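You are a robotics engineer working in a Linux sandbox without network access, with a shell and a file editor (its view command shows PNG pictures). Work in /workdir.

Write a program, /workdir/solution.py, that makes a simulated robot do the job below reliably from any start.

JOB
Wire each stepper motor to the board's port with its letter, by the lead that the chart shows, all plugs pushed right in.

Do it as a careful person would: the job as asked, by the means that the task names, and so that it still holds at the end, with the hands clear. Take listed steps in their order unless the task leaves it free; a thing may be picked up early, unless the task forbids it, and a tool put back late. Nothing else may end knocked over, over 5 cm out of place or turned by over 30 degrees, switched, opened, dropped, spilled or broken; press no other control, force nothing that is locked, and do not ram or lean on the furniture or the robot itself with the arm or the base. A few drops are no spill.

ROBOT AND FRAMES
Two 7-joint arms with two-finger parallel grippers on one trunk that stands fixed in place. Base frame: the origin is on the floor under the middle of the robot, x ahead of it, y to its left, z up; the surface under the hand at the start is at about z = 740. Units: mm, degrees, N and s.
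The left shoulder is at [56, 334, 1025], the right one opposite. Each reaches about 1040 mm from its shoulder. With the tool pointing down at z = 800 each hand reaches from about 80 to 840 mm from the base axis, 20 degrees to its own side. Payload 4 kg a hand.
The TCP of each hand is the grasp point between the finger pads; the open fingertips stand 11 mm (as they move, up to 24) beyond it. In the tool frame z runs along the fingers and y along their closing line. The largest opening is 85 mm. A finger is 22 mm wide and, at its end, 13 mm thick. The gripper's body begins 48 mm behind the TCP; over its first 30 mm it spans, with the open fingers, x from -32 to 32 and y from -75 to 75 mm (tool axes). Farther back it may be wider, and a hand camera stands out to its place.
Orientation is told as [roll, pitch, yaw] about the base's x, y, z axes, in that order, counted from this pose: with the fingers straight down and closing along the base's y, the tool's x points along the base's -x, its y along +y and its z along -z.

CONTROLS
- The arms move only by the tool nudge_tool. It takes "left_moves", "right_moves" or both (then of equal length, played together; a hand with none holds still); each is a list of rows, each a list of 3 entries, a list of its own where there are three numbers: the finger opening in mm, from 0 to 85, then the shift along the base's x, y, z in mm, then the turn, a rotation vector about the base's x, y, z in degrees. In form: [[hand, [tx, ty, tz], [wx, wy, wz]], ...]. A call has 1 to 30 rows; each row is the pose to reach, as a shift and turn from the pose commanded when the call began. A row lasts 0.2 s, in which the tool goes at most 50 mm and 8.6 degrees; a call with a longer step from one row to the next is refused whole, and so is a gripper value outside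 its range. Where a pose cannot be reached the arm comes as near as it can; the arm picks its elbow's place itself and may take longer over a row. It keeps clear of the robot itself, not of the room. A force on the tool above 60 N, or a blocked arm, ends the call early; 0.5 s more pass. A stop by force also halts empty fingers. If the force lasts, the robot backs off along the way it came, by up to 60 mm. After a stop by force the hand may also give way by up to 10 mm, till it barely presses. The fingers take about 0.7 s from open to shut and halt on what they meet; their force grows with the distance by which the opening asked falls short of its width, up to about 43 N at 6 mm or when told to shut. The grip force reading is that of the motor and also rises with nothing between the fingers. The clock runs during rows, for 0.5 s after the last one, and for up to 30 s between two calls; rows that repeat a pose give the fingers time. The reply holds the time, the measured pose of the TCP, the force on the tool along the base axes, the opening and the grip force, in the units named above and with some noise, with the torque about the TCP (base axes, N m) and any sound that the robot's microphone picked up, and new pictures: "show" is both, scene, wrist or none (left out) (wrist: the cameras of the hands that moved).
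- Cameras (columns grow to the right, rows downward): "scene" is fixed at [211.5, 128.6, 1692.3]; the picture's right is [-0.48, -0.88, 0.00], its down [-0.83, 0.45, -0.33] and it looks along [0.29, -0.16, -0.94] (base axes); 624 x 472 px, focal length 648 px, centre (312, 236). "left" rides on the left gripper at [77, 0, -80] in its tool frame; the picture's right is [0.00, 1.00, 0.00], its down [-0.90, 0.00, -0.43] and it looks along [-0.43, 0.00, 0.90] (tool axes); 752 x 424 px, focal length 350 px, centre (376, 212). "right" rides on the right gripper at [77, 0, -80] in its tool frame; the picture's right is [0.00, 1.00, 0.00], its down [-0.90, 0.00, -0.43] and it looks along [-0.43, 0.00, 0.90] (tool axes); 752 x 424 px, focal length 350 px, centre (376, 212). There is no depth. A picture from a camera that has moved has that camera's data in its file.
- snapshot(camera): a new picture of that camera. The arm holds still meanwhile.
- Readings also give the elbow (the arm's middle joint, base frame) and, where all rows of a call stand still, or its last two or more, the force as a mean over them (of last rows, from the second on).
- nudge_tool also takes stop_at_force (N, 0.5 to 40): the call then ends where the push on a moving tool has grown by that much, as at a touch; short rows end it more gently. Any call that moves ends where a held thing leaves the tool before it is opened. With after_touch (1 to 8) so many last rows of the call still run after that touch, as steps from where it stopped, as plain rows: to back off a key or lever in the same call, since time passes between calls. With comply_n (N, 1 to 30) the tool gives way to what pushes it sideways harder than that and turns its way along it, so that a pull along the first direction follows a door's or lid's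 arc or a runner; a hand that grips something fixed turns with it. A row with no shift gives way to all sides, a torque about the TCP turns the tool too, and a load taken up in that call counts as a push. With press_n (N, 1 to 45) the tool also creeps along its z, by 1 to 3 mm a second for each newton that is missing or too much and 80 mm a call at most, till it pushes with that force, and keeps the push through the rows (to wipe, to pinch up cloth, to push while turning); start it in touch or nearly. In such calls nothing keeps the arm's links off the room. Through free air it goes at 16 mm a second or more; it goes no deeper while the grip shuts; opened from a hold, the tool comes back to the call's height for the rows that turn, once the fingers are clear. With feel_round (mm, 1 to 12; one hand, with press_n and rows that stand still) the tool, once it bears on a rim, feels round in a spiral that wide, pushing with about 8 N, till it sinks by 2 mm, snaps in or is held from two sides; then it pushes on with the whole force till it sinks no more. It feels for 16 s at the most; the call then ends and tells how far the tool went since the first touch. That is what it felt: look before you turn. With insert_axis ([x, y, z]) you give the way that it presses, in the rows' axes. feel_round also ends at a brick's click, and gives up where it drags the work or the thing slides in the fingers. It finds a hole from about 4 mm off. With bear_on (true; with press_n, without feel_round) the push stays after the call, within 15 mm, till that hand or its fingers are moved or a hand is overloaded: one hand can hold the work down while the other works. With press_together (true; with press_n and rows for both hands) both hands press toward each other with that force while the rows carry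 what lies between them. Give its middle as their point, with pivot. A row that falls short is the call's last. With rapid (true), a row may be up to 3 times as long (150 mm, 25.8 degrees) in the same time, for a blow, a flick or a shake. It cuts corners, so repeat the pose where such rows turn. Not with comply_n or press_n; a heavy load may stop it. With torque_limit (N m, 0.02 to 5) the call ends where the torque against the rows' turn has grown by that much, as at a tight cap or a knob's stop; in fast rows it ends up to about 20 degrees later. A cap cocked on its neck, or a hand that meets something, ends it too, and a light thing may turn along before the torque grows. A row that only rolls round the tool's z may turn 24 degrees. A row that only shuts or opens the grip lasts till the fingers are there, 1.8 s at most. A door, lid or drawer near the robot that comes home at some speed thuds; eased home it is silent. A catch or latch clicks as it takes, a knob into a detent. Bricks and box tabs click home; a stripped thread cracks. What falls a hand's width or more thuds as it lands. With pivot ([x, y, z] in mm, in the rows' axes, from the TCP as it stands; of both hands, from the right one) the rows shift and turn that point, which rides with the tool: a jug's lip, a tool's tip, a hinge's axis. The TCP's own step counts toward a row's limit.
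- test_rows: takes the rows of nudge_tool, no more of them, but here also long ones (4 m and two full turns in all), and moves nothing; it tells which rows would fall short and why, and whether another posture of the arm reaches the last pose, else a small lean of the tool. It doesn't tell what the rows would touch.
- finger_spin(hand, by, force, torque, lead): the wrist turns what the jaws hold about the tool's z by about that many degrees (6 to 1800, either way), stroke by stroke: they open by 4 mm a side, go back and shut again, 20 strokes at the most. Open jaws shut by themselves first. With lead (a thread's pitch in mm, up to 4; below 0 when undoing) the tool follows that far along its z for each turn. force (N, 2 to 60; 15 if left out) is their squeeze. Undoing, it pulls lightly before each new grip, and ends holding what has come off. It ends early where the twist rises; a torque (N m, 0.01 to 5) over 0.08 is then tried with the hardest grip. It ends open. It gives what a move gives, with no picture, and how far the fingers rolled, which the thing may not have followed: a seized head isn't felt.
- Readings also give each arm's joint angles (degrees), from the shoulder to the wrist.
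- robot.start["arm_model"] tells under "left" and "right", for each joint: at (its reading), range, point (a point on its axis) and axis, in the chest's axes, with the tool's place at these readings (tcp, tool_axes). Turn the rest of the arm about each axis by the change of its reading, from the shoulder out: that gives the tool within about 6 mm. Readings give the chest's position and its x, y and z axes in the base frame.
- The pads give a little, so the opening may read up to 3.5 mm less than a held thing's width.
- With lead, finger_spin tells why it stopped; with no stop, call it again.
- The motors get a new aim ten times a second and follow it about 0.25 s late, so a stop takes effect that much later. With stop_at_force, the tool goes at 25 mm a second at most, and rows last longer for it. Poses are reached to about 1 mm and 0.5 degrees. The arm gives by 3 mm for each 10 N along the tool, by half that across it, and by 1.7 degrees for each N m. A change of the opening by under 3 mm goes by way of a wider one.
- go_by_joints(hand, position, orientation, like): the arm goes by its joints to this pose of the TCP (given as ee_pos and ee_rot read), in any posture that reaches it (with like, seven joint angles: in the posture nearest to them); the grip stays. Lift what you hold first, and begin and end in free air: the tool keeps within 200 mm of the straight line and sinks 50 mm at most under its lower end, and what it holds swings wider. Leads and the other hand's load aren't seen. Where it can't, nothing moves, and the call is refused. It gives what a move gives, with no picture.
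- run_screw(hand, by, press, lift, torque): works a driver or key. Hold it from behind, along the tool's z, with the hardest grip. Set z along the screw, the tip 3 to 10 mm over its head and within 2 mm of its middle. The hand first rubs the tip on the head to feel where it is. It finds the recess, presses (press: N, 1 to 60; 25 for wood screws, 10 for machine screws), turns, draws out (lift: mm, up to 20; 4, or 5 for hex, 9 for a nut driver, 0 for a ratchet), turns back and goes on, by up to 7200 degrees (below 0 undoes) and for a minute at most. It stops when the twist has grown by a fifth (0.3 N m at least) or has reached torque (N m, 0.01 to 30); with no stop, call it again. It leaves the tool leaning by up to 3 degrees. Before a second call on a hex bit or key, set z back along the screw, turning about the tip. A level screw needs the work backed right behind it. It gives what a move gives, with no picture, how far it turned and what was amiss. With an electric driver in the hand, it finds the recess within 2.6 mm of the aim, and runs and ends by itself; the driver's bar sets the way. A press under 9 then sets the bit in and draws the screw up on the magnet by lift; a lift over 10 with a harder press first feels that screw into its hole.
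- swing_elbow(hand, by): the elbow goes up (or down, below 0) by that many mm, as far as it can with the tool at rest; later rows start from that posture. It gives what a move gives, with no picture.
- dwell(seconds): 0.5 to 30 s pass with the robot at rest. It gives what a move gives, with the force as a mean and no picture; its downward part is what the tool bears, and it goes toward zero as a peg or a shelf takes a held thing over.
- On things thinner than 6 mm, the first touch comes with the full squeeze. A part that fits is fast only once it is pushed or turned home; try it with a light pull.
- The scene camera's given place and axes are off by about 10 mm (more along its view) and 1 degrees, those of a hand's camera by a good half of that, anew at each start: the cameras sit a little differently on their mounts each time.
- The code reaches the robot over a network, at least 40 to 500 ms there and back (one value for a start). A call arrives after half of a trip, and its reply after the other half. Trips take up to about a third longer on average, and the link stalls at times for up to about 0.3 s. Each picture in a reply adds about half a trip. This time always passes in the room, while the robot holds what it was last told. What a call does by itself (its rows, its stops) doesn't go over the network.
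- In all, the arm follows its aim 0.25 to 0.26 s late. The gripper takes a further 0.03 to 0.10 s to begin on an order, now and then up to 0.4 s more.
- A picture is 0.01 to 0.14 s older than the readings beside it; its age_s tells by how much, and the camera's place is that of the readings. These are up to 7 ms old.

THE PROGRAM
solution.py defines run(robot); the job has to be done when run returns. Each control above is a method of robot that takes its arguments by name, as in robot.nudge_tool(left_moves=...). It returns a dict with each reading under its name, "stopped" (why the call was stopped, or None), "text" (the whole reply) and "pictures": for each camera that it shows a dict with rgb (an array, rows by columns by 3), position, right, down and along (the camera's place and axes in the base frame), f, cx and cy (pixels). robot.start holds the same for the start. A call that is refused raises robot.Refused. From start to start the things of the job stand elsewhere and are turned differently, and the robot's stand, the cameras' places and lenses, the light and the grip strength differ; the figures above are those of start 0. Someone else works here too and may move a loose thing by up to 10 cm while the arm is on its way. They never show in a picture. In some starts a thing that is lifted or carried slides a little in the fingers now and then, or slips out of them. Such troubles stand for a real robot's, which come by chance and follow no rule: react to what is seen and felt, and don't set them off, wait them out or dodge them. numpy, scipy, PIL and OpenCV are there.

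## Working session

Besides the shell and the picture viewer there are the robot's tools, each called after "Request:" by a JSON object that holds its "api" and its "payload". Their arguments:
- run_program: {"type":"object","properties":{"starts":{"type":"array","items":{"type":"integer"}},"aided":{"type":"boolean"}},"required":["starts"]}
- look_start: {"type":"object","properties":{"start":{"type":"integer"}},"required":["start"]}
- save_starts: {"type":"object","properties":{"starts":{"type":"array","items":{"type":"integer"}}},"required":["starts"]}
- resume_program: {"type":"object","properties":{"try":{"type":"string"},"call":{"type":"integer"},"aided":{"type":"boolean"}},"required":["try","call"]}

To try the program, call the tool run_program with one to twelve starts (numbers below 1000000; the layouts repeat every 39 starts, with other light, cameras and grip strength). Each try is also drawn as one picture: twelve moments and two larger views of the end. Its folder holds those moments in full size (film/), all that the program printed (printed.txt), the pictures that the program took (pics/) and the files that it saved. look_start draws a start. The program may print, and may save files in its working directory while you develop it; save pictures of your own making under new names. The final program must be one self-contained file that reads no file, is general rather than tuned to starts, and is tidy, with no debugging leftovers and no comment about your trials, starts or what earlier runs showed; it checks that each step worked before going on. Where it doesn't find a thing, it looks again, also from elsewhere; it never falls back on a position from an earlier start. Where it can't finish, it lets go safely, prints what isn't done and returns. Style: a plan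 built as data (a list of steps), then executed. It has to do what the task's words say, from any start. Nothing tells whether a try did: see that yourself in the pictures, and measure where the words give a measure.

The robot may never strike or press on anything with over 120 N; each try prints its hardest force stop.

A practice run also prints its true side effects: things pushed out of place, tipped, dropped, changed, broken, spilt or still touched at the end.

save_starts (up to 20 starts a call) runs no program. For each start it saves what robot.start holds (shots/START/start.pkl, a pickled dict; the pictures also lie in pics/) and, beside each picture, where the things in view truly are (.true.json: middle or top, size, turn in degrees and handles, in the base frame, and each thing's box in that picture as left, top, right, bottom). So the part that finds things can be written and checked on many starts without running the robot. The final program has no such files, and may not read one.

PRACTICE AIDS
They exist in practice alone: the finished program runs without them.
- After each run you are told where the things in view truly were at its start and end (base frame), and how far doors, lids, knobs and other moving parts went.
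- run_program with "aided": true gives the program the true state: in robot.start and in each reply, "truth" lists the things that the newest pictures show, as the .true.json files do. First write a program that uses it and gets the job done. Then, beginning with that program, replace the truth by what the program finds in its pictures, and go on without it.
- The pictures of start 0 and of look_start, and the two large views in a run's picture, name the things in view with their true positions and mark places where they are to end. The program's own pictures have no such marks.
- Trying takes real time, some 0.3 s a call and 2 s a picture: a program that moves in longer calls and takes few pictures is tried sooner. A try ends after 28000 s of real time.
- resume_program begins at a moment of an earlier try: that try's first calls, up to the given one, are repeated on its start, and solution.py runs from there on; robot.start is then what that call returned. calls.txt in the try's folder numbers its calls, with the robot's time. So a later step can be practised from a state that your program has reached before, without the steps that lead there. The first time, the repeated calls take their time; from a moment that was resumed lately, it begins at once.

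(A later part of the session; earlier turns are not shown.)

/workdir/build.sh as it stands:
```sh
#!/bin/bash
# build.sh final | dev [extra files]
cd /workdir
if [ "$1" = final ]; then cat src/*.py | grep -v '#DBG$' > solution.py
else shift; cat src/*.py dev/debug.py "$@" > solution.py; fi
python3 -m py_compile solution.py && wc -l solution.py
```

```bash
cd /workdir && cat src/a_head.py src/g_arm.py src/e_leads.py
```

```text
"""Wires four stepper motors to the main board with the leads that the chart shows.

Frames: the base frame is the robot's.  The rig frame has its origin on the bench under the middle of the row of
sockets, x along that row to the right, y into the sockets and z up.  A plug's frame has its origin in the middle
of the coloured body, x toward the tip and z through a broad face.  Lengths are in mm, angles in degrees.
"""
import itertools
from collections import Counter
from dataclasses import dataclass, field, replace
from functools import cached_property, lru_cache, partial

import cv2
import numpy as np
from scipy.optimize import least_squares
from scipy.spatial.transform import Rotation

BENCH_Z = 740.0
UP = np.array([0.0, 0.0, 1.0])


# ---------------------------------------------------------------- geometry

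def unit(v):
    return v / max(np.linalg.norm(v), 1e-9)


def wrap(angle):
    return (angle + 180.0) % 360.0 - 180.0


def turn(vector):
    """Rotation matrix of a rotation vector in degrees."""
    return cv2.Rodrigues(np.radians(np.asarray(vector, float)))[0]


def turn_of(matrix):
    return Rotation.from_matrix(matrix).as_rotvec(degrees=True)


def heading(v):
    return float(np.degrees(np.arctan2(v[1], v[0])))


class Pose:
    """A rigid placement: point = R @ local + p."""

    def __init__(self, p=(0, 0, 0), R=None):
        self.p = np.array(p, float)
        self.R = np.eye(3) if R is None else np.array(R, float)

    def __matmul__(self, other):
        return Pose(self.p + self.R @ other.p, self.R @ other.R)

    def __call__(self, points):
        return np.asarray(points, float) @ self.R.T + self.p

    def inverse(self):
        return Pose(-self.R.T @ self.p, self.R.T)

    def local(self, points):
        return (np.asarray(points, float) - self.p) @ self.R

    def shifted(self, shift):
        return Pose(self.p + shift, self.R)

    def nudged(self, x):
        """Moved by x[:3] and turned by x[3:6] in its own axes."""
        return self @ Pose(x[:3], turn(x[3:6]))

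    def toward(self, other, share):
        return Pose(self.p + share * (other.p - self.p), turn(share * turn_of(other.R @ self.R.T)) @ self.R)

    def gap(self, other):
        return float(np.linalg.norm(other.p - self.p)), float(np.linalg.norm(turn_of(other.R @ self.R.T)))


def flat_pose(x, y, z, yaw):
    return Pose((x, y, z), turn((0, 0, yaw)))


# ---------------------------------------------------------------- moving the arm

WORKING_POSTURE = [0, 45, -40, 60, -150, -80, 0]    # the wrist bent backward, so that it can roll both ways
REACH = (275.0, 718.0)                              # from the shoulder to the wrist
ROWS_A_CALL = 28


class Setback(Exception):
    """A step did not do what it should."""


class Outdated(Exception):
    """The leads no longer lie as the plan took them to."""


def tool_turn(yaw, lean=0.0, roll=0.0):
    """Fingers down and the camera behind them as seen along `yaw`; the hand leans back, and to the right."""
    return Rotation.from_euler("xyz", (roll, -lean, yaw), degrees=True).as_matrix() @ TOOL_DOWN


def stated_pose(reading, hand):
    roll, pitch, yaw = reading[hand + "_ee_rot"]
    return Pose(reading[hand + "_ee_pos"], tool_turn(yaw, -pitch, roll))


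def in_steps(start, way, step, swing=8.0):
    """Poses along straight lines through the way's poses, at most `step` mm and `swing` degrees apart."""
    poses = []
    for last, pose in zip([start] + way, way):
        distance, angle = last.gap(pose)
        count = int(max(distance / step, angle / swing)) + 1
        poses += [last.toward(pose, k / count) for k in range(1, count + 1)]
    return poses


def as_rows(start, poses, opening):
    return [[float(opening), (p.p - start.p).tolist(), turn_of(p.R @ start.R.T).tolist()] for p in poses]


class Arm:
    """The right arm and its camera.  Poses are those of the TCP in the rig frame."""

    def __init__(self, robot):
        self.robot, self.reading, self.sight = robot, robot.start, Sight()
        self.opening, self.sounds, self.first_pictures = 85.0, [], dict(robot.start["pictures"])
        self.chest = Pose(robot.start["chest position"], np.transpose(robot.start["chest axes"]))

    @property
    def pose(self):
        return self.sight.rig.inverse() @ stated_pose(self.reading, "right")

    @property
    def width(self):
        return self.reading["right_opening"]

    @property
    def in_posture(self):
        joints = self.reading["right_joint angles"]
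        return abs(joints[4]) > 80 and joints[5] < 0

    def note(self, reading):
        """Takes in a reply; whether its call ran to the end."""
        self.reading = reading
        self.sounds += [line for line in reading["text"].lower().splitlines() if line.startswith("heard")]
        debug_call(self)  #DBG
        return not reading["stopped"]

    def heard(self, sound):
        return any(sound in line for line in self.sounds)

    def reaches(self, pose, margin=0.0):
        wrist = (self.sight.rig @ pose)((0, 0, -WRIST_BEHIND_TCP))
        return REACH[0] + margin < np.linalg.norm(wrist - self.chest((56, -334, 0))) < REACH[1] - margin

    def can_follow(self, way):
        start = stated_pose(self.reading, "right")
        poses = in_steps(start, [self.sight.rig @ pose for pose in way], 600, 100)
        return "every row is in reach" in self.robot.test_rows(right_moves=as_rows(start, poses, self.opening))["text"]

    def move(self, way, step=45.0, opening=None, settle=0, show=False, **options):
        """Goes through the poses, then stands for `settle` rows; whether nothing stopped it."""
        self.opening = self.opening if opening is None else opening
        start = stated_pose(self.reading, "right")
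        poses = in_steps(start, [self.sight.rig @ pose for pose in way], step)
        poses += poses[-1:] * settle
        while poses:
            part, poses = poses[:ROWS_A_CALL], poses[ROWS_A_CALL:]
            shown = {"show": "wrist"} if show and not poses else {}
            if not self.note(self.robot.nudge_tool(right_moves=as_rows(start, part, self.opening), **shown, **options)):
                return False
            start = part[-1]
        return True

    def go(self, way, **options):
        """A move that has to arrive."""
        if not self.move(way, **options):
            raise Setback(f"the arm stopped on its way ({self.reading['stopped']})")
        distance, angle = self.pose.gap(way[-1])
        if distance > 18 or angle > 6:
            raise Setback("the arm fell short of its aim")

    def look(self, way, holding=False, **options):
        """Goes along the way and takes a picture at its end."""
        self.go(way, settle=2, show=True, **options)
        return Picture(self.reading["pictures"]["right"], self.sight, self.opening, holding)

    def take_posture(self, pose):
        """Goes to a pose in free air by the joints, into the posture for the work."""
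        aim = self.sight.rig @ pose
        angles = Rotation.from_matrix(aim.R @ TOOL_DOWN).as_euler("xyz", degrees=True)
        try:
            self.note(self.robot.go_by_joints(hand="right", position=aim.p.tolist(), orientation=angles.tolist(),
                                              like=WORKING_POSTURE))
        except self.robot.Refused as refusal:
            raise Setback(f"the arm cannot take its posture ({refusal})")

    def viewpoint(self, eye, yaw, lean):
        """The pose that puts the camera at `eye`, drawn back toward the shoulder as far as the reach asks."""
        R = tool_turn(yaw, lean)
        pose = Pose(np.asarray(eye, float) - R @ CAMERA_IN_TOOL.p, R)
        outward = self.sight.rig.R.T @ unit((self.sight.rig(pose.p) - self.chest((56, -334, 0))) * (1, 1, 0))
        shifts = sorted(np.arange(-200, 201, 10.0), key=abs)
        return next((p for p in (pose.shifted(s * outward) for s in shifts) if self.reaches(p, 10)), pose)

    def park_other_hand(self):
        """Swings the left hand out to its own side, clear of the right arm and of its camera's view."""
        start = stated_pose(self.reading, "left")
        way = [start.shifted((0, 0, max(0, 1120 - start.p[2]))), Pose((380, 420, 1160), tool_turn(40)),
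               Pose((170, 640, 1160), tool_turn(80))]
        self.note(self.robot.nudge_tool(left_moves=as_rows(start, in_steps(start, way, 48), 85)))
        if stated_pose(self.reading, "left").gap(way[-1])[0] > 60:
            raise Setback("the left hand did not get out of the way")


# ---------------------------------------------------------------- finding the leads

TRACE_STEP = 8.0


@dataclass
class Plug:
    colour: str
    pose: Pose
    score: float                # 0 where it is only supposed from its cable's end
    cable: np.ndarray = None    # points along its half of the lead, from the boot on

    @property
    def yaw(self):
        """Its heading, counted so that turning it to 90 never takes the wrist past its stop."""
        return wrap(heading(self.pose.R[:, 0]) - 90) + 90

    @property
    def roll(self):
        """0 where it lies flat, 90 where it lies on its side."""
        return float(np.degrees(np.arctan2(abs(self.pose.R[2, 1]), abs(self.pose.R[2, 2]))))

    @property
    def socket(self):
        """The socket that it is in, right in or not."""
        x, y, z = self.pose.p
        index = int(np.argmin(abs(np.array(SOCKET_X) - x)))
        is_in = abs(x - SOCKET_X[index]) < 5 and abs(z - SOCKET_Z) < 6 and -24 < y < -6 and abs(self.yaw - 90) < 20
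        return index if is_in and self.score else None

    @property
    def is_home(self):
        return self.socket is not None and self.pose.p[1] > SEATED_Y - 1.5

    def body_points(self):
        return self.pose(list(itertools.product(np.linspace(-10, 18, 8), (-5.5, 0, 5.5), (-4.5, 4.5))))


def overhang(points):
    """How far points lie beyond the bench's edge; below zero on the bench."""
    return (BENCH_CORNER - points[..., :2]).max(-1)


def plug_seeds(picture, colour):
    """Pixels where a patch of the colour, over the work area, is too wide to be a cable."""
    mask = cv2.morphologyEx(picture.masks[colour].astype(np.uint8), cv2.MORPH_CLOSE, np.ones((3, 3), np.uint8))
    width = cv2.GaussianBlur(cv2.distanceTransform(mask, cv2.DIST_L2, 5), (0, 0), 1.5)
    rows, columns = np.nonzero((width >= cv2.dilate(width, np.ones((9, 9), np.uint8))) & (width > 1.5))
    pixels = np.stack([columns, rows], 1).astype(float)
    places = picture.on_level(pixels, 10.0)
    half_width = width[rows, columns] * picture.pose.local(places)[:, 2] / picture.f
    keep = (half_width > 3.2) & (half_width < 20) & (overhang(places) < 25) & (places[:, 0] < 460) & (places[:, 1] < 110)
    return pixels[keep][np.argsort(-half_width[keep])][:8]


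def plug_likeness(pictures, colour, places, yaws):
    """How much the pictures look like a level plug at each place (rows) with each yaw (columns)."""
    parts = ((colour, 1.0, list(itertools.product((-9, -4.5, 0, 4.5, 9), (-4.5, 0, 4.5), (6,))) + [(-7, 0, -3), (7, 0, -3)]),
             (colour, -0.6, list(itertools.product((-8, 0, 8), (-13, 13), (0,))) + [(18, -4, 0), (18, 4, 0)]),
             ("white", 0.4, list(itertools.product((15.5, 18), (-1.5, 1.5), (2,)))),
             ("black", 0.4, [(-15.5, 0, 1.5), (-18, 0, 1.5)]))
    turns = np.array([turn((0, 0, yaw)) for yaw in yaws])
    score = 0.0
    for name, weight, points in parts:
        spots = places[:, None, None] + np.einsum("aij,nj->ani", turns, np.array(points, float))
        score = score + weight * evidence(pictures, [p.masks[name] for p in pictures], spots, 0.3).mean(-1)
    return score


def search_plug(pictures, colour, centres, radius):
    """The likeliest level pose of a plug near any of some places, and its likeness."""
    for step, yaws in ((radius / 2, np.arange(0, 360, 15.0)), (1.0, np.arange(-12, 12.1, 4.0))):
        if step == 1.0:
            yaws, offsets = yaws + yaw, itertools.product(np.arange(-3, 3.1), np.arange(-3, 3.1), (-4, -2, 0, 2, 4))
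        else:
            offsets = itertools.product(step * np.arange(-2, 3), step * np.arange(-2, 3), (0,))
        places = (centres[:, None] + np.array(list(offsets))).reshape(-1, 3)
        places = np.unique(np.maximum(places, (-np.inf, -np.inf, PLUG_HALF[2])), axis=0)
        score = plug_likeness(pictures, colour, places, yaws) - 0.002 * places[:, 2:]
        i, j = np.unravel_index(score.argmax(), score.shape)
        centres, yaw = places[i:i + 1], yaws[j]
    return flat_pose(*centres[0], yaw), float(score[i, j])


def fit_plug(pictures, colour, level):
    """A plug's pose from a rough level one: in a socket, flat or on its side."""
    socket = Plug(colour, level, 1.0).socket
    if socket is not None:
        in_line = flat_pose(SOCKET_X[socket], level.p[1], SOCKET_Z, 90)
        return fit_pose(pictures, PLUGS[colour], in_line, (3, 0.3, 0.1, 1, 1, 3))[0]
    fits = [fit_pose(pictures, PLUGS[colour], level.nudged((0, 0, 0, roll, 0, 0)), (3, 3, 3, 5, 5, 5)) for roll in (0, 90)]
    return fits[int(np.mean(fits[1][1]) > np.mean(fits[0][1]) + 0.03)][0]


def find_plugs(pictures, colour):
    """Both plugs of one colour, or none."""
    found = []
    for picture in pictures:
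        for pixel in plug_seeds(picture, colour):
            if any(s > 1.2 and np.linalg.norm(picture.project(p.p) - pixel) < 12 for p, s in found):
                continue
            centres = np.array([picture.on_level(pixel, z) for z in (6.5, 13, 20, 27, 34, SOCKET_Z, 47, 56)])
            found.append(search_plug(pictures, colour, centres, 5.0))
    plugs = []
    for level, score in sorted(found, key=lambda f: -f[1]):
        apart = all(np.linalg.norm(level.p - p.pose.p) > 16 for p in plugs)
        on_plain_bench = overhang(level.p) < -15 and (level.p[1] < 0 or abs(level.p[0]) > 245)
        if score > (0.85 if on_plain_bench else 1.4) and apart and len(plugs) < 2:
            plugs.append(Plug(colour, fit_plug(pictures, colour, level), score))
    for plug in plugs:
        plug.cable = trace_cable(pictures, plug, CABLE_LENGTH / len(plugs))
    if len(plugs) == 1:
        line, middle = plugs[0].cable, len(plugs[0].cable) // 2
        end = flat_pose(*line[-1, :2], PLUG_HALF[2], heading(line[-1] - line[-3])).nudged((-BOOT_END, 0, 0, 0, 0, 0))
        plugs[0].cable = line[:middle + 1]
        plugs.append(Plug(colour, end, 0.0, line[:middle - 1:-1]))
    return plugs


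def trace_cable(pictures, plug, length):
    """Follows a cable in space from a plug's boot, by a beam search over smooth curves."""
    layers = [cv2.GaussianBlur(p.masks[plug.colour], (0, 0), 1.6) for p in pictures]
    paths, scores = plug.pose([(BOOT_END, 0, 0)])[None], np.zeros(1)
    back = -plug.pose.R[:, 0]
    angles = np.array([[np.arctan2(back[1], back[0]), np.arcsin(back[2])]])
    bends = np.radians(list(itertools.product((-22, -14, -8, -3, 0, 3, 8, 14, 22), (-8, 0, 8))))
    for _ in range(int(np.ceil(length / TRACE_STEP))):
        parent = np.repeat(np.arange(len(paths)), len(bends))
        bend = np.tile(bends, (len(paths), 1))
        yaw, pitch = (angles[parent] + bend).T
        last = paths[parent, -1]
        pitch = np.maximum(pitch, np.arcsin(np.clip((CABLE_RADIUS - last[:, 2]) / TRACE_STEP, -1, 1)))
        ahead = last + TRACE_STEP * np.stack([np.cos(yaw) * np.cos(pitch), np.sin(yaw) * np.cos(pitch), np.sin(pitch)], 1)
        seen = evidence(pictures, layers, np.stack([ahead, (ahead + last) / 2]), 0.3).mean(0)
        score = scores[parent] + seen - 1.2 * bend[:, 0] ** 2 - 2.5 * bend[:, 1] ** 2 - 0.003 * ahead[:, 2]
        order = np.argsort(-score)
        cells = np.round(np.c_[ahead / (1.5, 1.5, 2.5), yaw / 0.12][order]).astype(int)
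        order = order[np.sort(np.unique(cells, axis=0, return_index=True)[1])[:150]]
        paths = np.concatenate([paths[parent[order]], ahead[order, None]], 1)
        scores, angles = score[order], np.stack([yaw, pitch], 1)[order]
    return paths[0]


def densely(points, count=4):
    at = np.arange((len(points) - 1) * count + 1) / count
    return np.stack([np.interp(at, np.arange(len(points)), points[:, k]) for k in range(3)], 1)


def lead_points(plugs):
    """Points, each good for a cable's radius, that fill the given plugs and their cables."""
    return np.concatenate([np.zeros((0, 3))] + [part for p in plugs for part in (densely(p.cable), p.body_points())])


def lies_under(pictures, lower, upper):
    """Whether the lead with the plugs `lower` passes under the one with the plugs `upper` more than over it."""
    votes = 0.0
    for a, b in itertools.product(lower, upper):
        mine, other = (densely(np.r_[p.pose([(15, 0, 0), (0, 0, 0)]), p.cable], 6) for p in (a, b))
        gaps = np.linalg.norm(mine[:, None, :2] - other[None, :, :2], axis=2)
        spots = mine[gaps.min(1) < 1.5]
        if len(spots):
            shown = [evidence(pictures, [p.masks[q.colour] for p in pictures], spots, 0.0).mean() for q in (a, b)]
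            votes += shown[1] - shown[0]
    return votes > 0.15
```

```bash
cd /workdir && cat src/b_pic.py src/c_model.py; cat seq.sh sl.sh t14.py t18.py dev/debug.py
```

```text
# ---------------------------------------------------------------- pictures

@dataclass
class Sight:
    """What ties a camera's pictures to the rig frame: the rig's pose and the error of the camera's mounting."""
    rig: Pose = field(default_factory=lambda: Pose((0, 0, BENCH_Z)))
    mount: np.ndarray = field(default_factory=lambda: np.zeros(6))


class Picture:
    """One picture; its geometry works in the rig frame.  `opening` is that of the fingers in view."""

    def __init__(self, data, sight, opening=None, holding=False):
        self.sight, self.opening, self.holding = sight, opening, holding
        axes = np.stack([np.asarray(data[k], float) for k in ("right", "down", "along")], 1)
        self.stated = Pose(data["position"], Rotation.from_matrix(axes).as_matrix())
        self.f, self.centre = float(data["f"]), np.array([data["cx"], data["cy"]], float) - 0.5
        self.rgb = cv2.GaussianBlur(balanced(np.asarray(data["rgb"])), (0, 0), 0.7)
        self.size = np.array(self.rgb.shape[1::-1])

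    @property
    def pose(self):
        return self.sight.rig.inverse() @ self.stated.nudged(self.sight.mount)

    def project(self, points, pose=None):
        q = (pose or self.pose).local(points)
        return self.centre + self.f * q[..., :2] / np.maximum(q[..., 2:], 1.0)

    def rays(self, pixels, pose=None):
        q = (np.asarray(pixels, float) - self.centre) / self.f
        return np.concatenate([q, np.ones_like(q[..., :1])], -1) @ (pose or self.pose).R.T

    def on_level(self, pixels, z):
        rays, eye = self.rays(pixels), self.pose.p
        return eye + rays * ((z - eye[2]) / np.minimum(rays[..., 2:], -1e-3))

    def inside(self, pixels, margin=3):
        return np.all((pixels >= margin) & (pixels <= self.size - 1 - margin), -1)

    @cached_property
    def masks(self):
        hue, sat, val = cv2.split(cv2.cvtColor(self.rgb / 255.0, cv2.COLOR_RGB2HSV))
        masks = {
            "red": ((hue > 345) | (hue < 10)) & (sat > 0.45) & (val > 0.3),
            "yellow": (hue > 44) & (hue < 68) & (sat > 0.45) & (val > 0.22),
            "green": (hue > 100) & (hue < 143) & (sat > 0.35) & (val > 0.2),
            "blue": (hue > 205) & (hue < 235) & (sat > 0.42) & (val > 0.22),
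            "orange": (hue > 12) & (hue < 28) & (sat > 0.68) & (val > 0.2),
            "wood": (hue > 26) & (hue < 43) & (sat > 0.3) & (sat < 0.7) & (val > 0.2),
            "circuit": (hue > 115) & (hue < 175) & (sat > 0.3) & (val > 0.1) & (val < 0.55),
            "white": (sat < 0.25) & (val > 1.15 * cv2.blur(val, (41, 41))),
            "black": val < 0.3,
        }
        return {name: mask.astype(np.float32) for name, mask in masks.items()}

    @cached_property
    def open_view(self):
        """1 where the picture shows the room, 0 where the hand, or what it holds, may be in the way."""
        view = np.ones(self.rgb.shape[:2], np.float32)
        if self.opening is None:
            return view
        half, tip = self.opening / 2, finger_reach(self.opening)
        parts = [((-12, 12), (half - 1, half + 11), (tip - 40, tip + 2)),
                 ((-15, 15), (half - 3, half + 20), (tip - 62, tip - 30)),
                 ((-15, 15), (half + 10, half + 36), (tip - 62, tip - 42)),
                 ((-15, 15), (50, 72), (-60, -42))]
        if self.holding:
            parts.append(((-20, 28), (0, half), (tip - 14, tip + 4)))
        camera = CAMERA_IN_TOOL.nudged(self.sight.mount)
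        for side, part in itertools.product((-1, 1), parts):
            corners = self.project(np.array(list(itertools.product(*part))) * (1, side, 1), camera)
            cv2.fillConvexPoly(view, cv2.convexHull(np.round(corners).astype(np.int32)), 0.0)
        return view


def balanced(rgb):
    """The picture as floats, scaled so that its greyish parts have no cast and a set brightness."""
    pixels = rgb[: rgb.shape[0] * 2 // 3: 4, ::4].reshape(-1, 3).astype(np.float32)
    high = pixels.max(1)
    greyish = pixels[(high - pixels.min(1) < 0.25 * high) & (high > 55) & (high < 250)]
    grey = np.median(greyish, 0) if len(greyish) > 200 else np.full(3, 140.0)
    return (rgb * (140.0 / grey)).astype(np.float32)


def sample(image, pixels):
    """Bilinear samples of an image at an array of pixels; zero outside it."""
    flat = pixels.reshape(-1, 2)
    padded = np.zeros((len(flat) // 1024 * 1024 + 1024, 2), np.float32)
    padded[:len(flat)] = np.clip(flat, -9, 9999)
    out = cv2.remap(image, padded.reshape(-1, 1024, 2), None, cv2.INTER_LINEAR, borderMode=cv2.BORDER_CONSTANT)
    return out.reshape((-1,) + image.shape[2:])[:len(flat)].reshape(pixels.shape[:-1] + image.shape[2:])


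def evidence(pictures, layers, points, unknown):
    """How much the pictures, one layer each, show at points in space; `unknown` where none sees them."""
    total, weight = 0.02 * unknown, 0.02
    for picture, layer in zip(pictures, layers):
        pixels = picture.project(points)
        seen = sample(picture.open_view, pixels)
        total, weight = total + seen * sample(layer, pixels), weight + seen
    return total / weight


# ---------------------------------------------------------------- shapes of the hand, the rig and the plugs

COLOURS = ("red", "green", "blue", "yellow")
SHADES = {
    "white": (215, 215, 205), "slot": (35, 38, 45), "wood": (185, 145, 90), "orange": (190, 80, 25),
    "steel": (170, 172, 178), "black": (30, 30, 30), "circuit": (35, 85, 60), "bench": (135, 140, 142),
    "red": (195, 55, 50), "green": (65, 160, 75), "blue": (50, 100, 185), "yellow": (225, 200, 50),
}
SOCKET_X = (-195.0, -125.0, -54.0, -18.0, 18.0, 54.0, 125.0, 195.0)
MOTORS, PORTS = (0, 1, 6, 7), (2, 3, 4, 5)
SOCKET_Z = 40.0
BENCH_CORNER = np.array([-300.0, -257.0])   # its left and its front edge
SEATED_Y = -12.0                # a plug's middle when it is right in
ENTRY_Y = -20.5                 # and when its tip meets the socket's face
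PLUG_HALF = np.array([12.0, 7.5, 6.5])
BOOT_END = -21.0
CABLE_RADIUS = 2.0
CABLE_LENGTH = 324.0
WRIST_BEHIND_TCP = 309.5
TOOL_DOWN = np.diag([-1.0, 1.0, -1.0])
CAMERA_IN_TOOL = Pose((77, 0, -80), Rotation.from_matrix([[0, -0.902, -0.431], [1, 0, 0], [0, -0.431, 0.902]]).as_matrix())


class Model:
    """Boxes (low corner, high corner, material, the axes whose edges are fitted) in a thing's own frame."""

    def __init__(self, boxes, spacing=3.0):
        self.low = np.array([b[0] for b in boxes], float)
        self.high = np.array([b[1] for b in boxes], float)
        self.shade = np.array([SHADES[b[2]] for b in boxes], float)
        points, tangents, owners = [], [], []
        for (index, (low, high, _, fitted)), axis in itertools.product(enumerate(boxes), range(3)):
            length = high[axis] - low[axis]
            if "xyz"[axis] not in fitted or length < 3.0:
                continue
            inset = 0.15 if length < 60 else 0.04
            along = low[axis] + length * np.linspace(inset, 1 - inset, int(np.clip(length / spacing, 3, 30)))
            for point in itertools.product(*[along if k == axis else (low[k], high[k]) for k in range(3)]):
                points.append(point)
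                tangents.append(np.eye(3)[axis])
                owners.append(index)
        self.points, self.tangents, self.owners = np.array(points), np.array(tangents), np.array(owners)

    def cast(self, eye, rays):
        """For each ray: how far it goes, the box that it meets (-1 for none) and the axis of the face."""
        inverse = (1.0 / np.where(abs(rays) < 1e-9, 1e-9, rays))[:, None]
        a, b = (self.low - eye) * inverse, (self.high - eye) * inverse
        enter = np.minimum(a, b)
        near = enter.max(-1)
        near = np.where((near < np.maximum(a, b).min(-1)) & (near > 0), near, np.inf)
        box, row = near.argmin(1), np.arange(len(rays))
        return near[row, box], np.where(np.isfinite(near[row, box]), box, -1), enter[row, box].argmax(-1)

    def meets(self, points, margin):
        near = points[np.all((points > self.low.min(0) - margin) & (points < self.high.max(0) + margin), 1), None]
        return bool(np.any(np.all((near > self.low - margin) & (near < self.high + margin), -1)))


def block(x, half_x, y0, y1, z0, z1, material, fitted=""):
    return (x - half_x, y0, z0), (x + half_x, y1, z1), material, fitted


def rig_boxes():
    boxes = [block(0, 239.5, -1.2, 98.3, -5, 12.3, "wood", "xyz"),
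             block(0, 79.9, 3.2, 88.1, 29.5, 31.1, "circuit", "xyz"),
             block(0, 75, 0, 3, 12, 33.3, "black")]
    for index, x in enumerate(SOCKET_X):
        boxes.append(block(x, 6.4, -0.02, 0, SOCKET_Z - 3.13, SOCKET_Z + 3.13, "slot", "xyz"))
        if index in MOTORS:
            boxes += [block(x, 10.54, 0, 14.6, 30.9, 48.3, "white", "xyz"),
                      block(x, 24.5, 10.2, 57.3, 12, 30.2, "orange", "xyz"),
                      block(x, 21, 12, 54, 30, 39, "steel"), block(x, 21, 12, 54, 39, 65, "black"),
                      block(x, 21, 12, 54, 65, 74, "steel"), block(x, 8, 25, 41, 74, 96, "steel"),
                      block(x, 10, 11.9, 12, 48, 67, "white")]
        else:
            boxes += [block(x, 10.54, 0, 15.3, 31.4, 48.9, "white", "xyz"),
                      block(x, 10.2, -0.02, 0, 11, 32.8, "white", "xyz"),
                      block(x, 8, 26, 44, 31, 46, "black")]
    return boxes


def plug_model(colour, body_edges):
    return Model([((-11.7, -7.2, -6.2), (11.7, 7.2, 6.2), colour, body_edges),
                  ((11.7, -5.5, -2.2), (19.9, 5.5, 2.2), "white", "xyz"),
                  ((BOOT_END, -3.4, -3.4), (-11.7, 3.4, 3.4), "black", ""),
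                  ((-45, -3, -3), (BOOT_END, 3, 3), colour, "")], 1.5)


RIG = Model(rig_boxes() + [block(0, 900, -400, 400, -20, 0, "bench")])
PLUGS = {colour: plug_model(colour, "xyz") for colour in COLOURS}
HELD_PLUGS = {colour: plug_model(colour, "y") for colour in COLOURS}    # the pads hide the other edges


def finger_reach(opening):
    """How far the fingertips stand beyond the TCP."""
    return float(np.interp(opening, (15, 20, 30, 40, 50, 70, 85), (24.3, 24.1, 23.6, 22.6, 21.1, 16.4, 11.0)))


@lru_cache
def hand_points(opening):
    """Points on the outside of the hand, its camera and the wrist, in the tool frame."""
    tip, half = finger_reach(opening), opening / 2
    outline = np.array([(-200, 48, 48), (-140, 48, 48), (-85, 70, 40), (-48, max(68, half + 33), 32),
                        (tip - 46, half + 36, 20), (tip - 29, half + 13, 12), (tip - 8, half + 13, 11), (tip, half + 9, 11)])
    points = []
    for z in np.r_[np.arange(tip, -90, -4.0), np.arange(-95, -200, -15.0)]:
        wide, deep = (np.interp(z, outline[:, 0], outline[:, k]) for k in (1, 2))
        for side, share in itertools.product((-1, 1), np.linspace(-1, 1, 5)):
            points += [(share * min(deep, 14), side * wide, z), (side * deep, share * min(wide, 42), z)]
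    points += itertools.product((60, 80, 100), (-20, 0, 20), (-68, -90, -115))
    points += itertools.product((60, 100, 135), (-45, 0, 45), (-150, -200))
    return np.array(points)


#!/bin/bash
for d in "$@"; do echo -n "${d:5} "; grep -E "^STEP (conn|lay|rake)|^SETBACK|heard: pop|^felt|^pushed.*\[\]$|^NOTE (round|lenient|trapped)" $d/log.txt | sed -E 's/STEP connect \((.),\)/\1/; s/STEP lay_free \((.),\)/L\1/; s/STEP rake_out \((.),\)/R\1/; s/SETBACK.*/!/; s/^felt.*/f/; s/^pushed.*/m/; s/.*heard: pop.*/POP/; s/NOTE round.*/o/; s/NOTE lenient /~/; s/NOTE trapped/T/' | uniq | tr '\n' ' '; tail -1 $d/printed.txt | cut -c1-90; done
#!/bin/bash
# sl.sh RUN [from] [count]: steps with their notes
grep -vE "^STEP (survey|review)|^   (seen|letters|truth)|^calib|^lined|^down|^seated" runs/$1/log.txt | sed -E 's/np.float64//g; s/np.int64//g; s/np.True_/T/g' | python3 -c "
import sys,re
out=[];pic='';pre=[]
for l in sys.stdin:
    l=l.strip(); m=re.search(r'PIC(\d+)',l)
    if m: pic=m.group(1)
    if re.match(r't\d',l):
        h=re.search(r\"(heard: [^']*|out of reach)\",l)
        if h and out and h.group(1)!='heard: snap': out[-1].append('!'+h.group(1))
        continue
    l=re.sub(r'(\d\d)\.\d\b',r'\1',l.replace(', ',',').replace('heard: ',''))
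    if l.startswith('order'): pre=[re.sub(r'[(),]','',l.split('{')[0][5:])]
    elif l.startswith(('NOTE far','NOTE trap','NOTE len')): pre.append(l[5:]) if l[5:] not in pre else 0
    elif l.startswith('STEP'): out.append([l[5:9]+l[-3]+' @'+pic+' <'+' '.join(pre)+'>']); pre=[]
    elif out and not l.startswith(('closer cable','in hand')) and not (l.startswith('pushed') and 'snap' in l):
        out[-1].append(re.sub(r' \(\[.*','',l) if l.startswith('closer') else l)
for o in out[4:][${2:-0}:][:${3:-99}]: print(' | '.join(x for x in o if not x.startswith('closer') or any('SETB' in y for y in o))[:330])
"
# t14.py RUN:surveyIndex ... : the plan at that survey
from t4 import *
from t18 import surveys
import lib
for a in sys.argv[1:]:
    d,ks=a.split(':'); V=surveys(d)
    for k in ks.split(','):
        job=job_at('runs/'+d,V[int(k)][0]); arm=job.arm; t=time.time(); print('==',d,k,V[int(k)],end=' ')
        plan=wiring_plan(job)
        print('  ->',[(s.action.__name__[:4],s.arguments[0]) for s in plan if s.arguments and s.action is not review][:1],round(time.time()-t,1),end=' ')
        if plan and len(plan[0].arguments)>1:
            p=job.plug_for(plan[0].arguments[0]); print(p.pose.p.round(),len(plan[0].arguments[1]))
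            for g,w in plan[0].arguments[1][:2]: print('      ',getattr(g,'note',''),g.along,debug_tool(g.pose),'->',w[-1].p.round())
        elif plan: print(np.round(spots_round_loops(job.scene,job.plug_for(plan[0].arguments[0]),plan[0].arguments[0])))
        else: print()
# top views of every survey of a run: t18.py RUN [from to]
from t9 import *
import re
def surveys(d):
    out=[];pic=-1;step='';L=open('runs/'+d+'/log.txt').read().split('\n');prev=''
    for l in L:
        m=re.search(r'PIC(\d+)',l)
        if m: pic=int(m.group(1))
        if l.startswith('STEP') and 'survey' not in l: step=l[5:9]+l[-3:-2]
        if l.startswith('STEP survey'): first=pic+1
        if l.startswith('   seen') and not prev.startswith('   seen'): out.append((first,step))
        prev=l
    return out
if __name__=='__main__':
    ims=[];labs=[]
    for a in sys.argv[1:]:
        d,*ks=a.split(':'); S,P,fs=load_run('runs/'+d); V=surveys(d)
        for k,s in ([V[int(i)] for i in ks[0].split(',')] if ks else V):
            ims.append(top(P[k:k+3],2.0,8)); labs.append(f'{d[9:]} {k} {s}')
    mont(ims,'v/a.png',4,1.0,labels=labs)


def trace(*a):
    with open("log.txt", "a") as f:
        print(*a, file=f)


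def debug_pose(P):
    return P.p.round(1).tolist(), Rotation.from_matrix(P.R).as_euler("xyz", degrees=True).round(1).tolist()


def debug_tool(P):
    e = Rotation.from_matrix(P.R @ TOOL_DOWN).as_euler("xyz", degrees=True)
    return "%s y%.1f l%.1f r%.1f" % (P.p.round(1).tolist(), e[2], -e[1], e[0])


def debug_truth(arm):
    return sorted((t["name"][0], arm.sight.rig.local(t["centre"]).round(1).tolist(), round(wrap(t["yaw"] - heading(arm.sight.rig.R[:, 0])) + 90))
                  for t in arm.reading.get("truth", []) if "plug" in t["name"])


def debug_scene(job):
    for p in job.scene.plugs:
        trace("   seen", p.colour, debug_pose(p.pose), round(p.score, 2), "socket %s" % p.socket if p.socket is not None else "")
    if "truth" in job.arm.reading:
        trace("   truth", debug_truth(job.arm))


def debug_call(arm):
    r = arm.reading; F = arm.sight.rig.R.T @ np.array(r.get("right_mean force", r["right_ft_force"]))
    extra = [x for x in r["text"].split("\n") if not x.startswith(("left_", "right_", "time", "chest", "truth", "stopped", "stops", "right joints allow", "left joints allow"))]
    shot = "right" in (r.get("pictures") or {})
    if shot:
        import pickle
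        arm.log = getattr(arm, "log", []) + [dict(t=r["time"], opening=arm.opening, rig=(arm.sight.rig.p, arm.sight.rig.R), mount=arm.sight.mount,
                                                 tool=(arm.pose.p, arm.pose.R), truth=r.get("truth"))]
        pickle.dump(arm.log, open("log.pkl", "wb"))
    trace("      t%.1f" % r["time"], debug_tool(arm.pose), "F", F.round(1).tolist(), "o", r["right_opening"],
          "q", np.round(r["right_joint angles"]).astype(int).tolist(), "PIC%d" % (len(arm.log) - 1) if shot else "", (r["stopped"] or "")[:100], extra or "")
    if shot and arm.opening < 5 and "truth" in r:
        trace("   truth", [t for t in debug_truth(arm) if np.linalg.norm(t[1] - arm.pose.p) < 45])
```

```bash
cd /workdir && cat src/d_fit.py src/f_read.py; ls runs | tail -20
```

```text
# ---------------------------------------------------------------- fitting shapes to the edges in pictures

def expected_edges(picture, model, pose, margin):
    """The model's edge points that the picture should show: points, pixels, normals and the step in colour."""
    view = pose.inverse() @ picture.pose
    pixels = picture.project(model.points, view)
    keep = picture.inside(pixels, margin) & (view.local(model.points)[:, 2] > 30)
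    keep[keep] = model.cast(view.p, model.points[keep] - view.p)[0] > 0.997
    points, pixels, owners = model.points[keep], pixels[keep], model.owners[keep]
    along = picture.project(points + model.tangents[keep], view) - pixels
    normals = along[:, ::-1] * (1, -1) / np.maximum(np.linalg.norm(along, axis=1, keepdims=True), 1e-6)
    shades, faces = [], []
    for offset in (-0.8, 0.8, -2.0, 2.0):
        _, box, axis = model.cast(view.p, picture.rays(pixels + offset * normals, view))
        light = np.where(abs(pose.R[2, axis]) > 0.7, 1.0, 0.55)
        shades.append(np.where(box[:, None] >= 0, model.shade[box] * light[:, None], 0.8 * np.array(SHADES["bench"])))
        faces.append(np.where(box >= 0, box * 3 + axis, -1))
    steps = shades[1] - shades[0]
    keep = (faces[0] == faces[2]) & (faces[1] == faces[3]) & ((faces[0] // 3 == owners) | (faces[1] // 3 == owners))
    keep &= np.linalg.norm(steps, axis=1) > 55
    return points[keep], pixels[keep], normals[keep], steps[keep]


def step_strength(change, steps):
    """How well changes of colour (point, place, channel) agree with each point's expected step."""
    agree = np.einsum("nkc,nc->nk", change, steps / np.linalg.norm(steps, axis=1, keepdims=True))
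    return agree - 0.5 * np.sqrt(np.maximum(np.square(change).sum(-1) - agree ** 2, 0))


def match_edges(picture, model, pose, reach, search=0, in_hand=False):
    """Finds the model's edges within `reach` pixels, after the best common shift of up to `search` pixels.

    Returns the model's points, the edges' normals, the pixels found, and how many were looked for.
    """
    points, pixels, normals, steps = expected_edges(picture, model, pose, reach + 4)
    if not in_hand:
        free = np.min([sample(picture.open_view, pixels + k * normals) for k in (-reach, 0, reach)], 0) > 0.5
        points, pixels, normals, steps = points[free], pixels[free], normals[free], steps[free]
    if len(points) == 0:
        return points, normals, pixels, 0
    if search:
        shifts = np.array(list(itertools.product(np.arange(-search, search + 0.1, 1.5), repeat=2)))
        some = slice(None, None, len(points) // 400 + 1)
        at, across = pixels[some, None] + shifts, 1.5 * normals[some, None]
        change = sample(picture.rgb, at + across) - sample(picture.rgb, at - across)
        pixels = pixels + shifts[np.clip(step_strength(change, steps[some]), -10, 50).sum(0).argmax()]
    offsets = np.arange(-reach - 1.0, reach + 1.01, 0.5)
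    line = pixels[:, None] + offsets[:, None] * normals[:, None]
    profile = sum(sample(picture.rgb, line + s * normals[:, None, ::-1] * (1, -1)) for s in (-1, 0, 1)) / 3
    slope = step_strength(profile[:, 2:] - profile[:, :-2], steps)
    peaks = (slope[:, 1:-1] >= slope[:, :-2]) & (slope[:, 1:-1] > slope[:, 2:])
    nearness = np.exp(-0.5 * (offsets[2:-2] / (1.2 * reach)) ** 2)
    best, row = (slope[:, 1:-1] * peaks * nearness).argmax(1), np.arange(len(points))
    a, b, c = slope[row, best], slope[row, best + 1], slope[row, best + 2]
    shift = offsets[best + 2] + 0.25 * (a - c) / np.minimum(a - 2 * b + c, -1e-6)
    good = peaks[row, best] & (b > np.maximum(0.05 * np.linalg.norm(steps, axis=1), 4.0))
    return points[good], normals[good], (pixels + shift[:, None] * normals)[good], len(points)


def edge_errors(picture, pose, match):
    points, normals, found, _ = match
    return ((picture.project(pose(points)) - found) * normals).sum(1)


def agreement(picture, pose, match):
    """The share of the edges looked for that lie where the pose puts them."""
    return float(np.sum(abs(edge_errors(picture, pose, match)) < 1.0)) / max(match[3], 12)


def solve(errors, start, prior):
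    """Robust least squares on pixel errors, with a Gaussian prior given as its scaled residuals."""
    def residuals(x):
        e = errors(x)
        return np.r_[0.7 * np.sign(e) * np.sqrt(np.log1p((e / 0.7) ** 2)), prior(x)]
    return least_squares(residuals, start, diff_step=None, max_nfev=15).x


def fit_pose(pictures, model, pose, spread, search=0, in_hand=False):
    """Refines a thing's pose, trusted to `spread` along and about its own axes; also each picture's agreement."""
    x, spread = np.zeros(6), np.asarray(spread, float)
    for reach in (3, 2, 2):
        matches = [match_edges(p, model, pose.nudged(x), reach, search, in_hand) for p in pictures]
        x = solve(lambda x: np.concatenate([edge_errors(p, pose.nudged(x), m) for p, m in zip(pictures, matches)]),
                  x, lambda x: x / spread)
        search = 0
    return pose.nudged(x), [agreement(p, pose.nudged(x), m) for p, m in zip(pictures, matches)]


def spot_rig(pictures, centre, extent, cell, yaws):
    """Rough pose of the rig in the pictures' frame, from its plan view of wood, orange and circuit board."""
    xs, ys = (np.arange(c - extent, c + extent, cell) for c in centre)
    grid = np.stack(np.meshgrid(xs, ys, [22.0], indexing="ij"), -1)[:, :, 0]
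    seen = sum(sample(np.dstack([p.masks[k] for k in ("wood", "orange", "circuit")]), p.project(grid)) for p in pictures)
    seen = np.sqrt(cv2.GaussianBlur(seen, (0, 0), 1.0))
    half = int(290 / cell)
    span = np.arange(-half, half + 1) * cell
    around = np.stack(np.meshgrid(span, span, [0.0], indexing="ij"), -1)[:, :, 0]
    best = (-1.0, None)
    for yaw in yaws:
        x, y, _ = np.moveaxis(flat_pose(0, 0, 0, yaw).local(around), -1, 0)
        plank = (abs(x) < 240) & (y > -4) & (y < 98)
        circuit = (abs(x) < 81) & (y > 10) & (y < 92)
        mounts = (abs(abs(abs(x) - 160) - 35) < 26) & (y > 5) & (y < 58)
        plan = np.dstack([plank & ~circuit & ~mounts, mounts, circuit]).astype(np.float32)
        margin = (abs(x) < 270) & (y > -35) & (y < 130)
        plan -= margin[..., None] * plan.sum((0, 1)) / margin.sum()
        match = cv2.matchTemplate(seen, plan, cv2.TM_CCORR) / np.square(plan).sum()
        i, j = np.unravel_index(match.argmax(), match.shape)
        if match[i, j] > best[0]:
            best = (float(match[i, j]), flat_pose(xs[i + half], ys[j + half], 0, yaw))
    return best


def calibrate(sight, pictures):
    """Fits the rig's pose and the camera's mounting to the pictures, of which the last is new; their agreements."""
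    for reach, search in ((5, 21), (5, 0), (3, 0), (2, 0)):
        rig = sight.rig
        matches = [match_edges(p, RIG, Pose(), reach, search if p is pictures[-1] else 0) for p in pictures]

        def errors(x):
            sight.rig, sight.mount = rig @ flat_pose(x[0], x[1], 0, x[2]), x[3:]
            return np.concatenate([edge_errors(p, Pose(), m) for p, m in zip(pictures, matches)]) / (reach / 2)

        errors(solve(errors, np.r_[0, 0, 0, sight.mount], lambda x: x[3:] / (5, 5, 7, 0.6, 0.6, 0.6)))
    return [agreement(p, Pose(), m) for p, m in zip(pictures, matches)]


# ---------------------------------------------------------------- reading the labels and the chart

LETTERS = "XYZE"
STROKES = {
    "X": (((-1, -1), (1, 1)), ((-1, 1), (1, -1))),
    "Y": (((-1, 1), (0, -0.15), (1, 1)), ((0, -0.15), (0, -1))),
    "Z": (((-0.9, 1), (0.9, 1), (-0.9, -1), (0.9, -1)),),
    "E": (((0.85, 1), (-0.8, 1), (-0.8, -1), (0.85, -1)), ((-0.8, 0), (0.75, 0))),
}
LEGEND_Z = 76.0
CHART_SLOPE = 58.0


@lru_cache
def letter_template(letter):
    """The letter, dark on light and 24 pixels high."""
    image = np.full((31, 29), 255, np.uint8)
    for stroke in STROKES[letter]:
        cv2.polylines(image, [np.round(np.array(stroke) * (8.5, -10.5) + (14, 15)).astype(np.int32)], False, 0, 3)
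    return cv2.GaussianBlur(image.astype(np.float32), (0, 0), 1.8)


def letter_scores(pictures, centre, right, up, height):
    """How like each letter the print at a place is, as a mean that favours the pictures that show it large."""
    total, weight = np.zeros(len(LETTERS)), 1e-3
    across, down = np.meshgrid(np.arange(-18, 19) * height / 24, np.arange(-19, 20) * height / 24)
    points = np.asarray(centre, float) + across[..., None] * right - down[..., None] * up
    for picture in pictures:
        pixels = picture.project(points)
        facing = (picture.pose.p - centre) @ np.cross(right, up) > 0
        if facing and sample(picture.open_view, pixels).min() > 0.5:
            patch = sample(picture.rgb, pixels).mean(-1)
            size = cv2.contourArea(pixels[[0, 0, -1, -1], [0, -1, -1, 0]].astype(np.float32))
            total += size * np.array([cv2.matchTemplate(patch, letter_template(c), cv2.TM_CCOEFF_NORMED).max() for c in LETTERS])
            weight += size
    return total / weight


def assign_letters(places, scores):
    """Which place bears which letter, given each place's scores; None unless the reading is plain."""
    scores = np.array(scores)
    orders = sorted(itertools.permutations(range(len(LETTERS))), key=lambda o: -scores[range(len(o)), o].sum())
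    best, second = (scores[range(len(order)), order] for order in orders[:2])
    trace("   letters", orders[0], best.round(2), round(best.sum() - second.sum(), 2))  #DBG
    if best.min() < 0.4 or best.sum() - second.sum() < 0.1:
        return None
    return {LETTERS[k]: place for k, place in zip(orders[0], places)}


def read_motors(pictures):
    """The socket of each letter's motor, from the labels on the motors' fronts."""
    right = np.array([1.0, 0, 0])
    return assign_letters(MOTORS, [letter_scores(pictures, (SOCKET_X[k], 11.9, 58), right, UP, 11.5) for k in MOTORS])


def read_ports(pictures):
    """The socket of each letter's port, from the labels on top of the ports."""
    right, up = np.eye(3)[:2]
    return assign_letters(PORTS, [letter_scores(pictures, (SOCKET_X[k], 8.2, 48.9), right, up, 9.2) for k in PORTS])


def find_swatch(picture, colour):
    """The legend's square of a colour: the lowest such square on the chart behind the rig."""
    _, _, stats, centres = cv2.connectedComponentsWithStats(picture.masks[colour].astype(np.uint8))
    squares = []
    for (_, _, wide, high, area), pixel in zip(stats[1:], centres[1:]):
        place = picture.on_level(pixel, LEGEND_Z)
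        side = np.sqrt(area) * picture.pose.local(place)[2] / picture.f
        if 110 < place[1] < 330 and 12 < side < 22 and area > 0.6 * max(wide, high) ** 2:
            squares.append(place)
    return min(squares, key=lambda place: place[1], default=None)


def read_chart(pictures):
    """The colour of each letter's lead, from the letter that follows each swatch in the chart's legend."""
    readings = {colour: [np.zeros(len(LETTERS))] for colour in COLOURS}
    for picture in pictures:
        swatches = {c: place for c in COLOURS if (place := find_swatch(picture, c)) is not None}
        if len(swatches) < 2:
            continue
        right = unit(max(swatches.values(), key=lambda s: s[0]) - min(swatches.values(), key=lambda s: s[0]))
        up = turn(CHART_SLOPE * right) @ np.cross(UP, right)
        for colour, place in swatches.items():
            readings[colour].append(letter_scores([picture], place + 17 * right, right, up, 10.4))
    return assign_letters(COLOURS, [max(readings[colour], key=max) for colour in COLOURS])


014_start44
014_start46
014_start47
014_start55
014_start61
014_start73
014_start74
015_start74
016_start100
016_start103
016_start104
016_start110
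016_start113
016_start80
016_start81
016_start84
016_start85
016_start87
016_start94
016_start99
```

```bash
cd /workdir && ./build.sh dev && cp -r src src_017
```

```text
1705 solution.py
```

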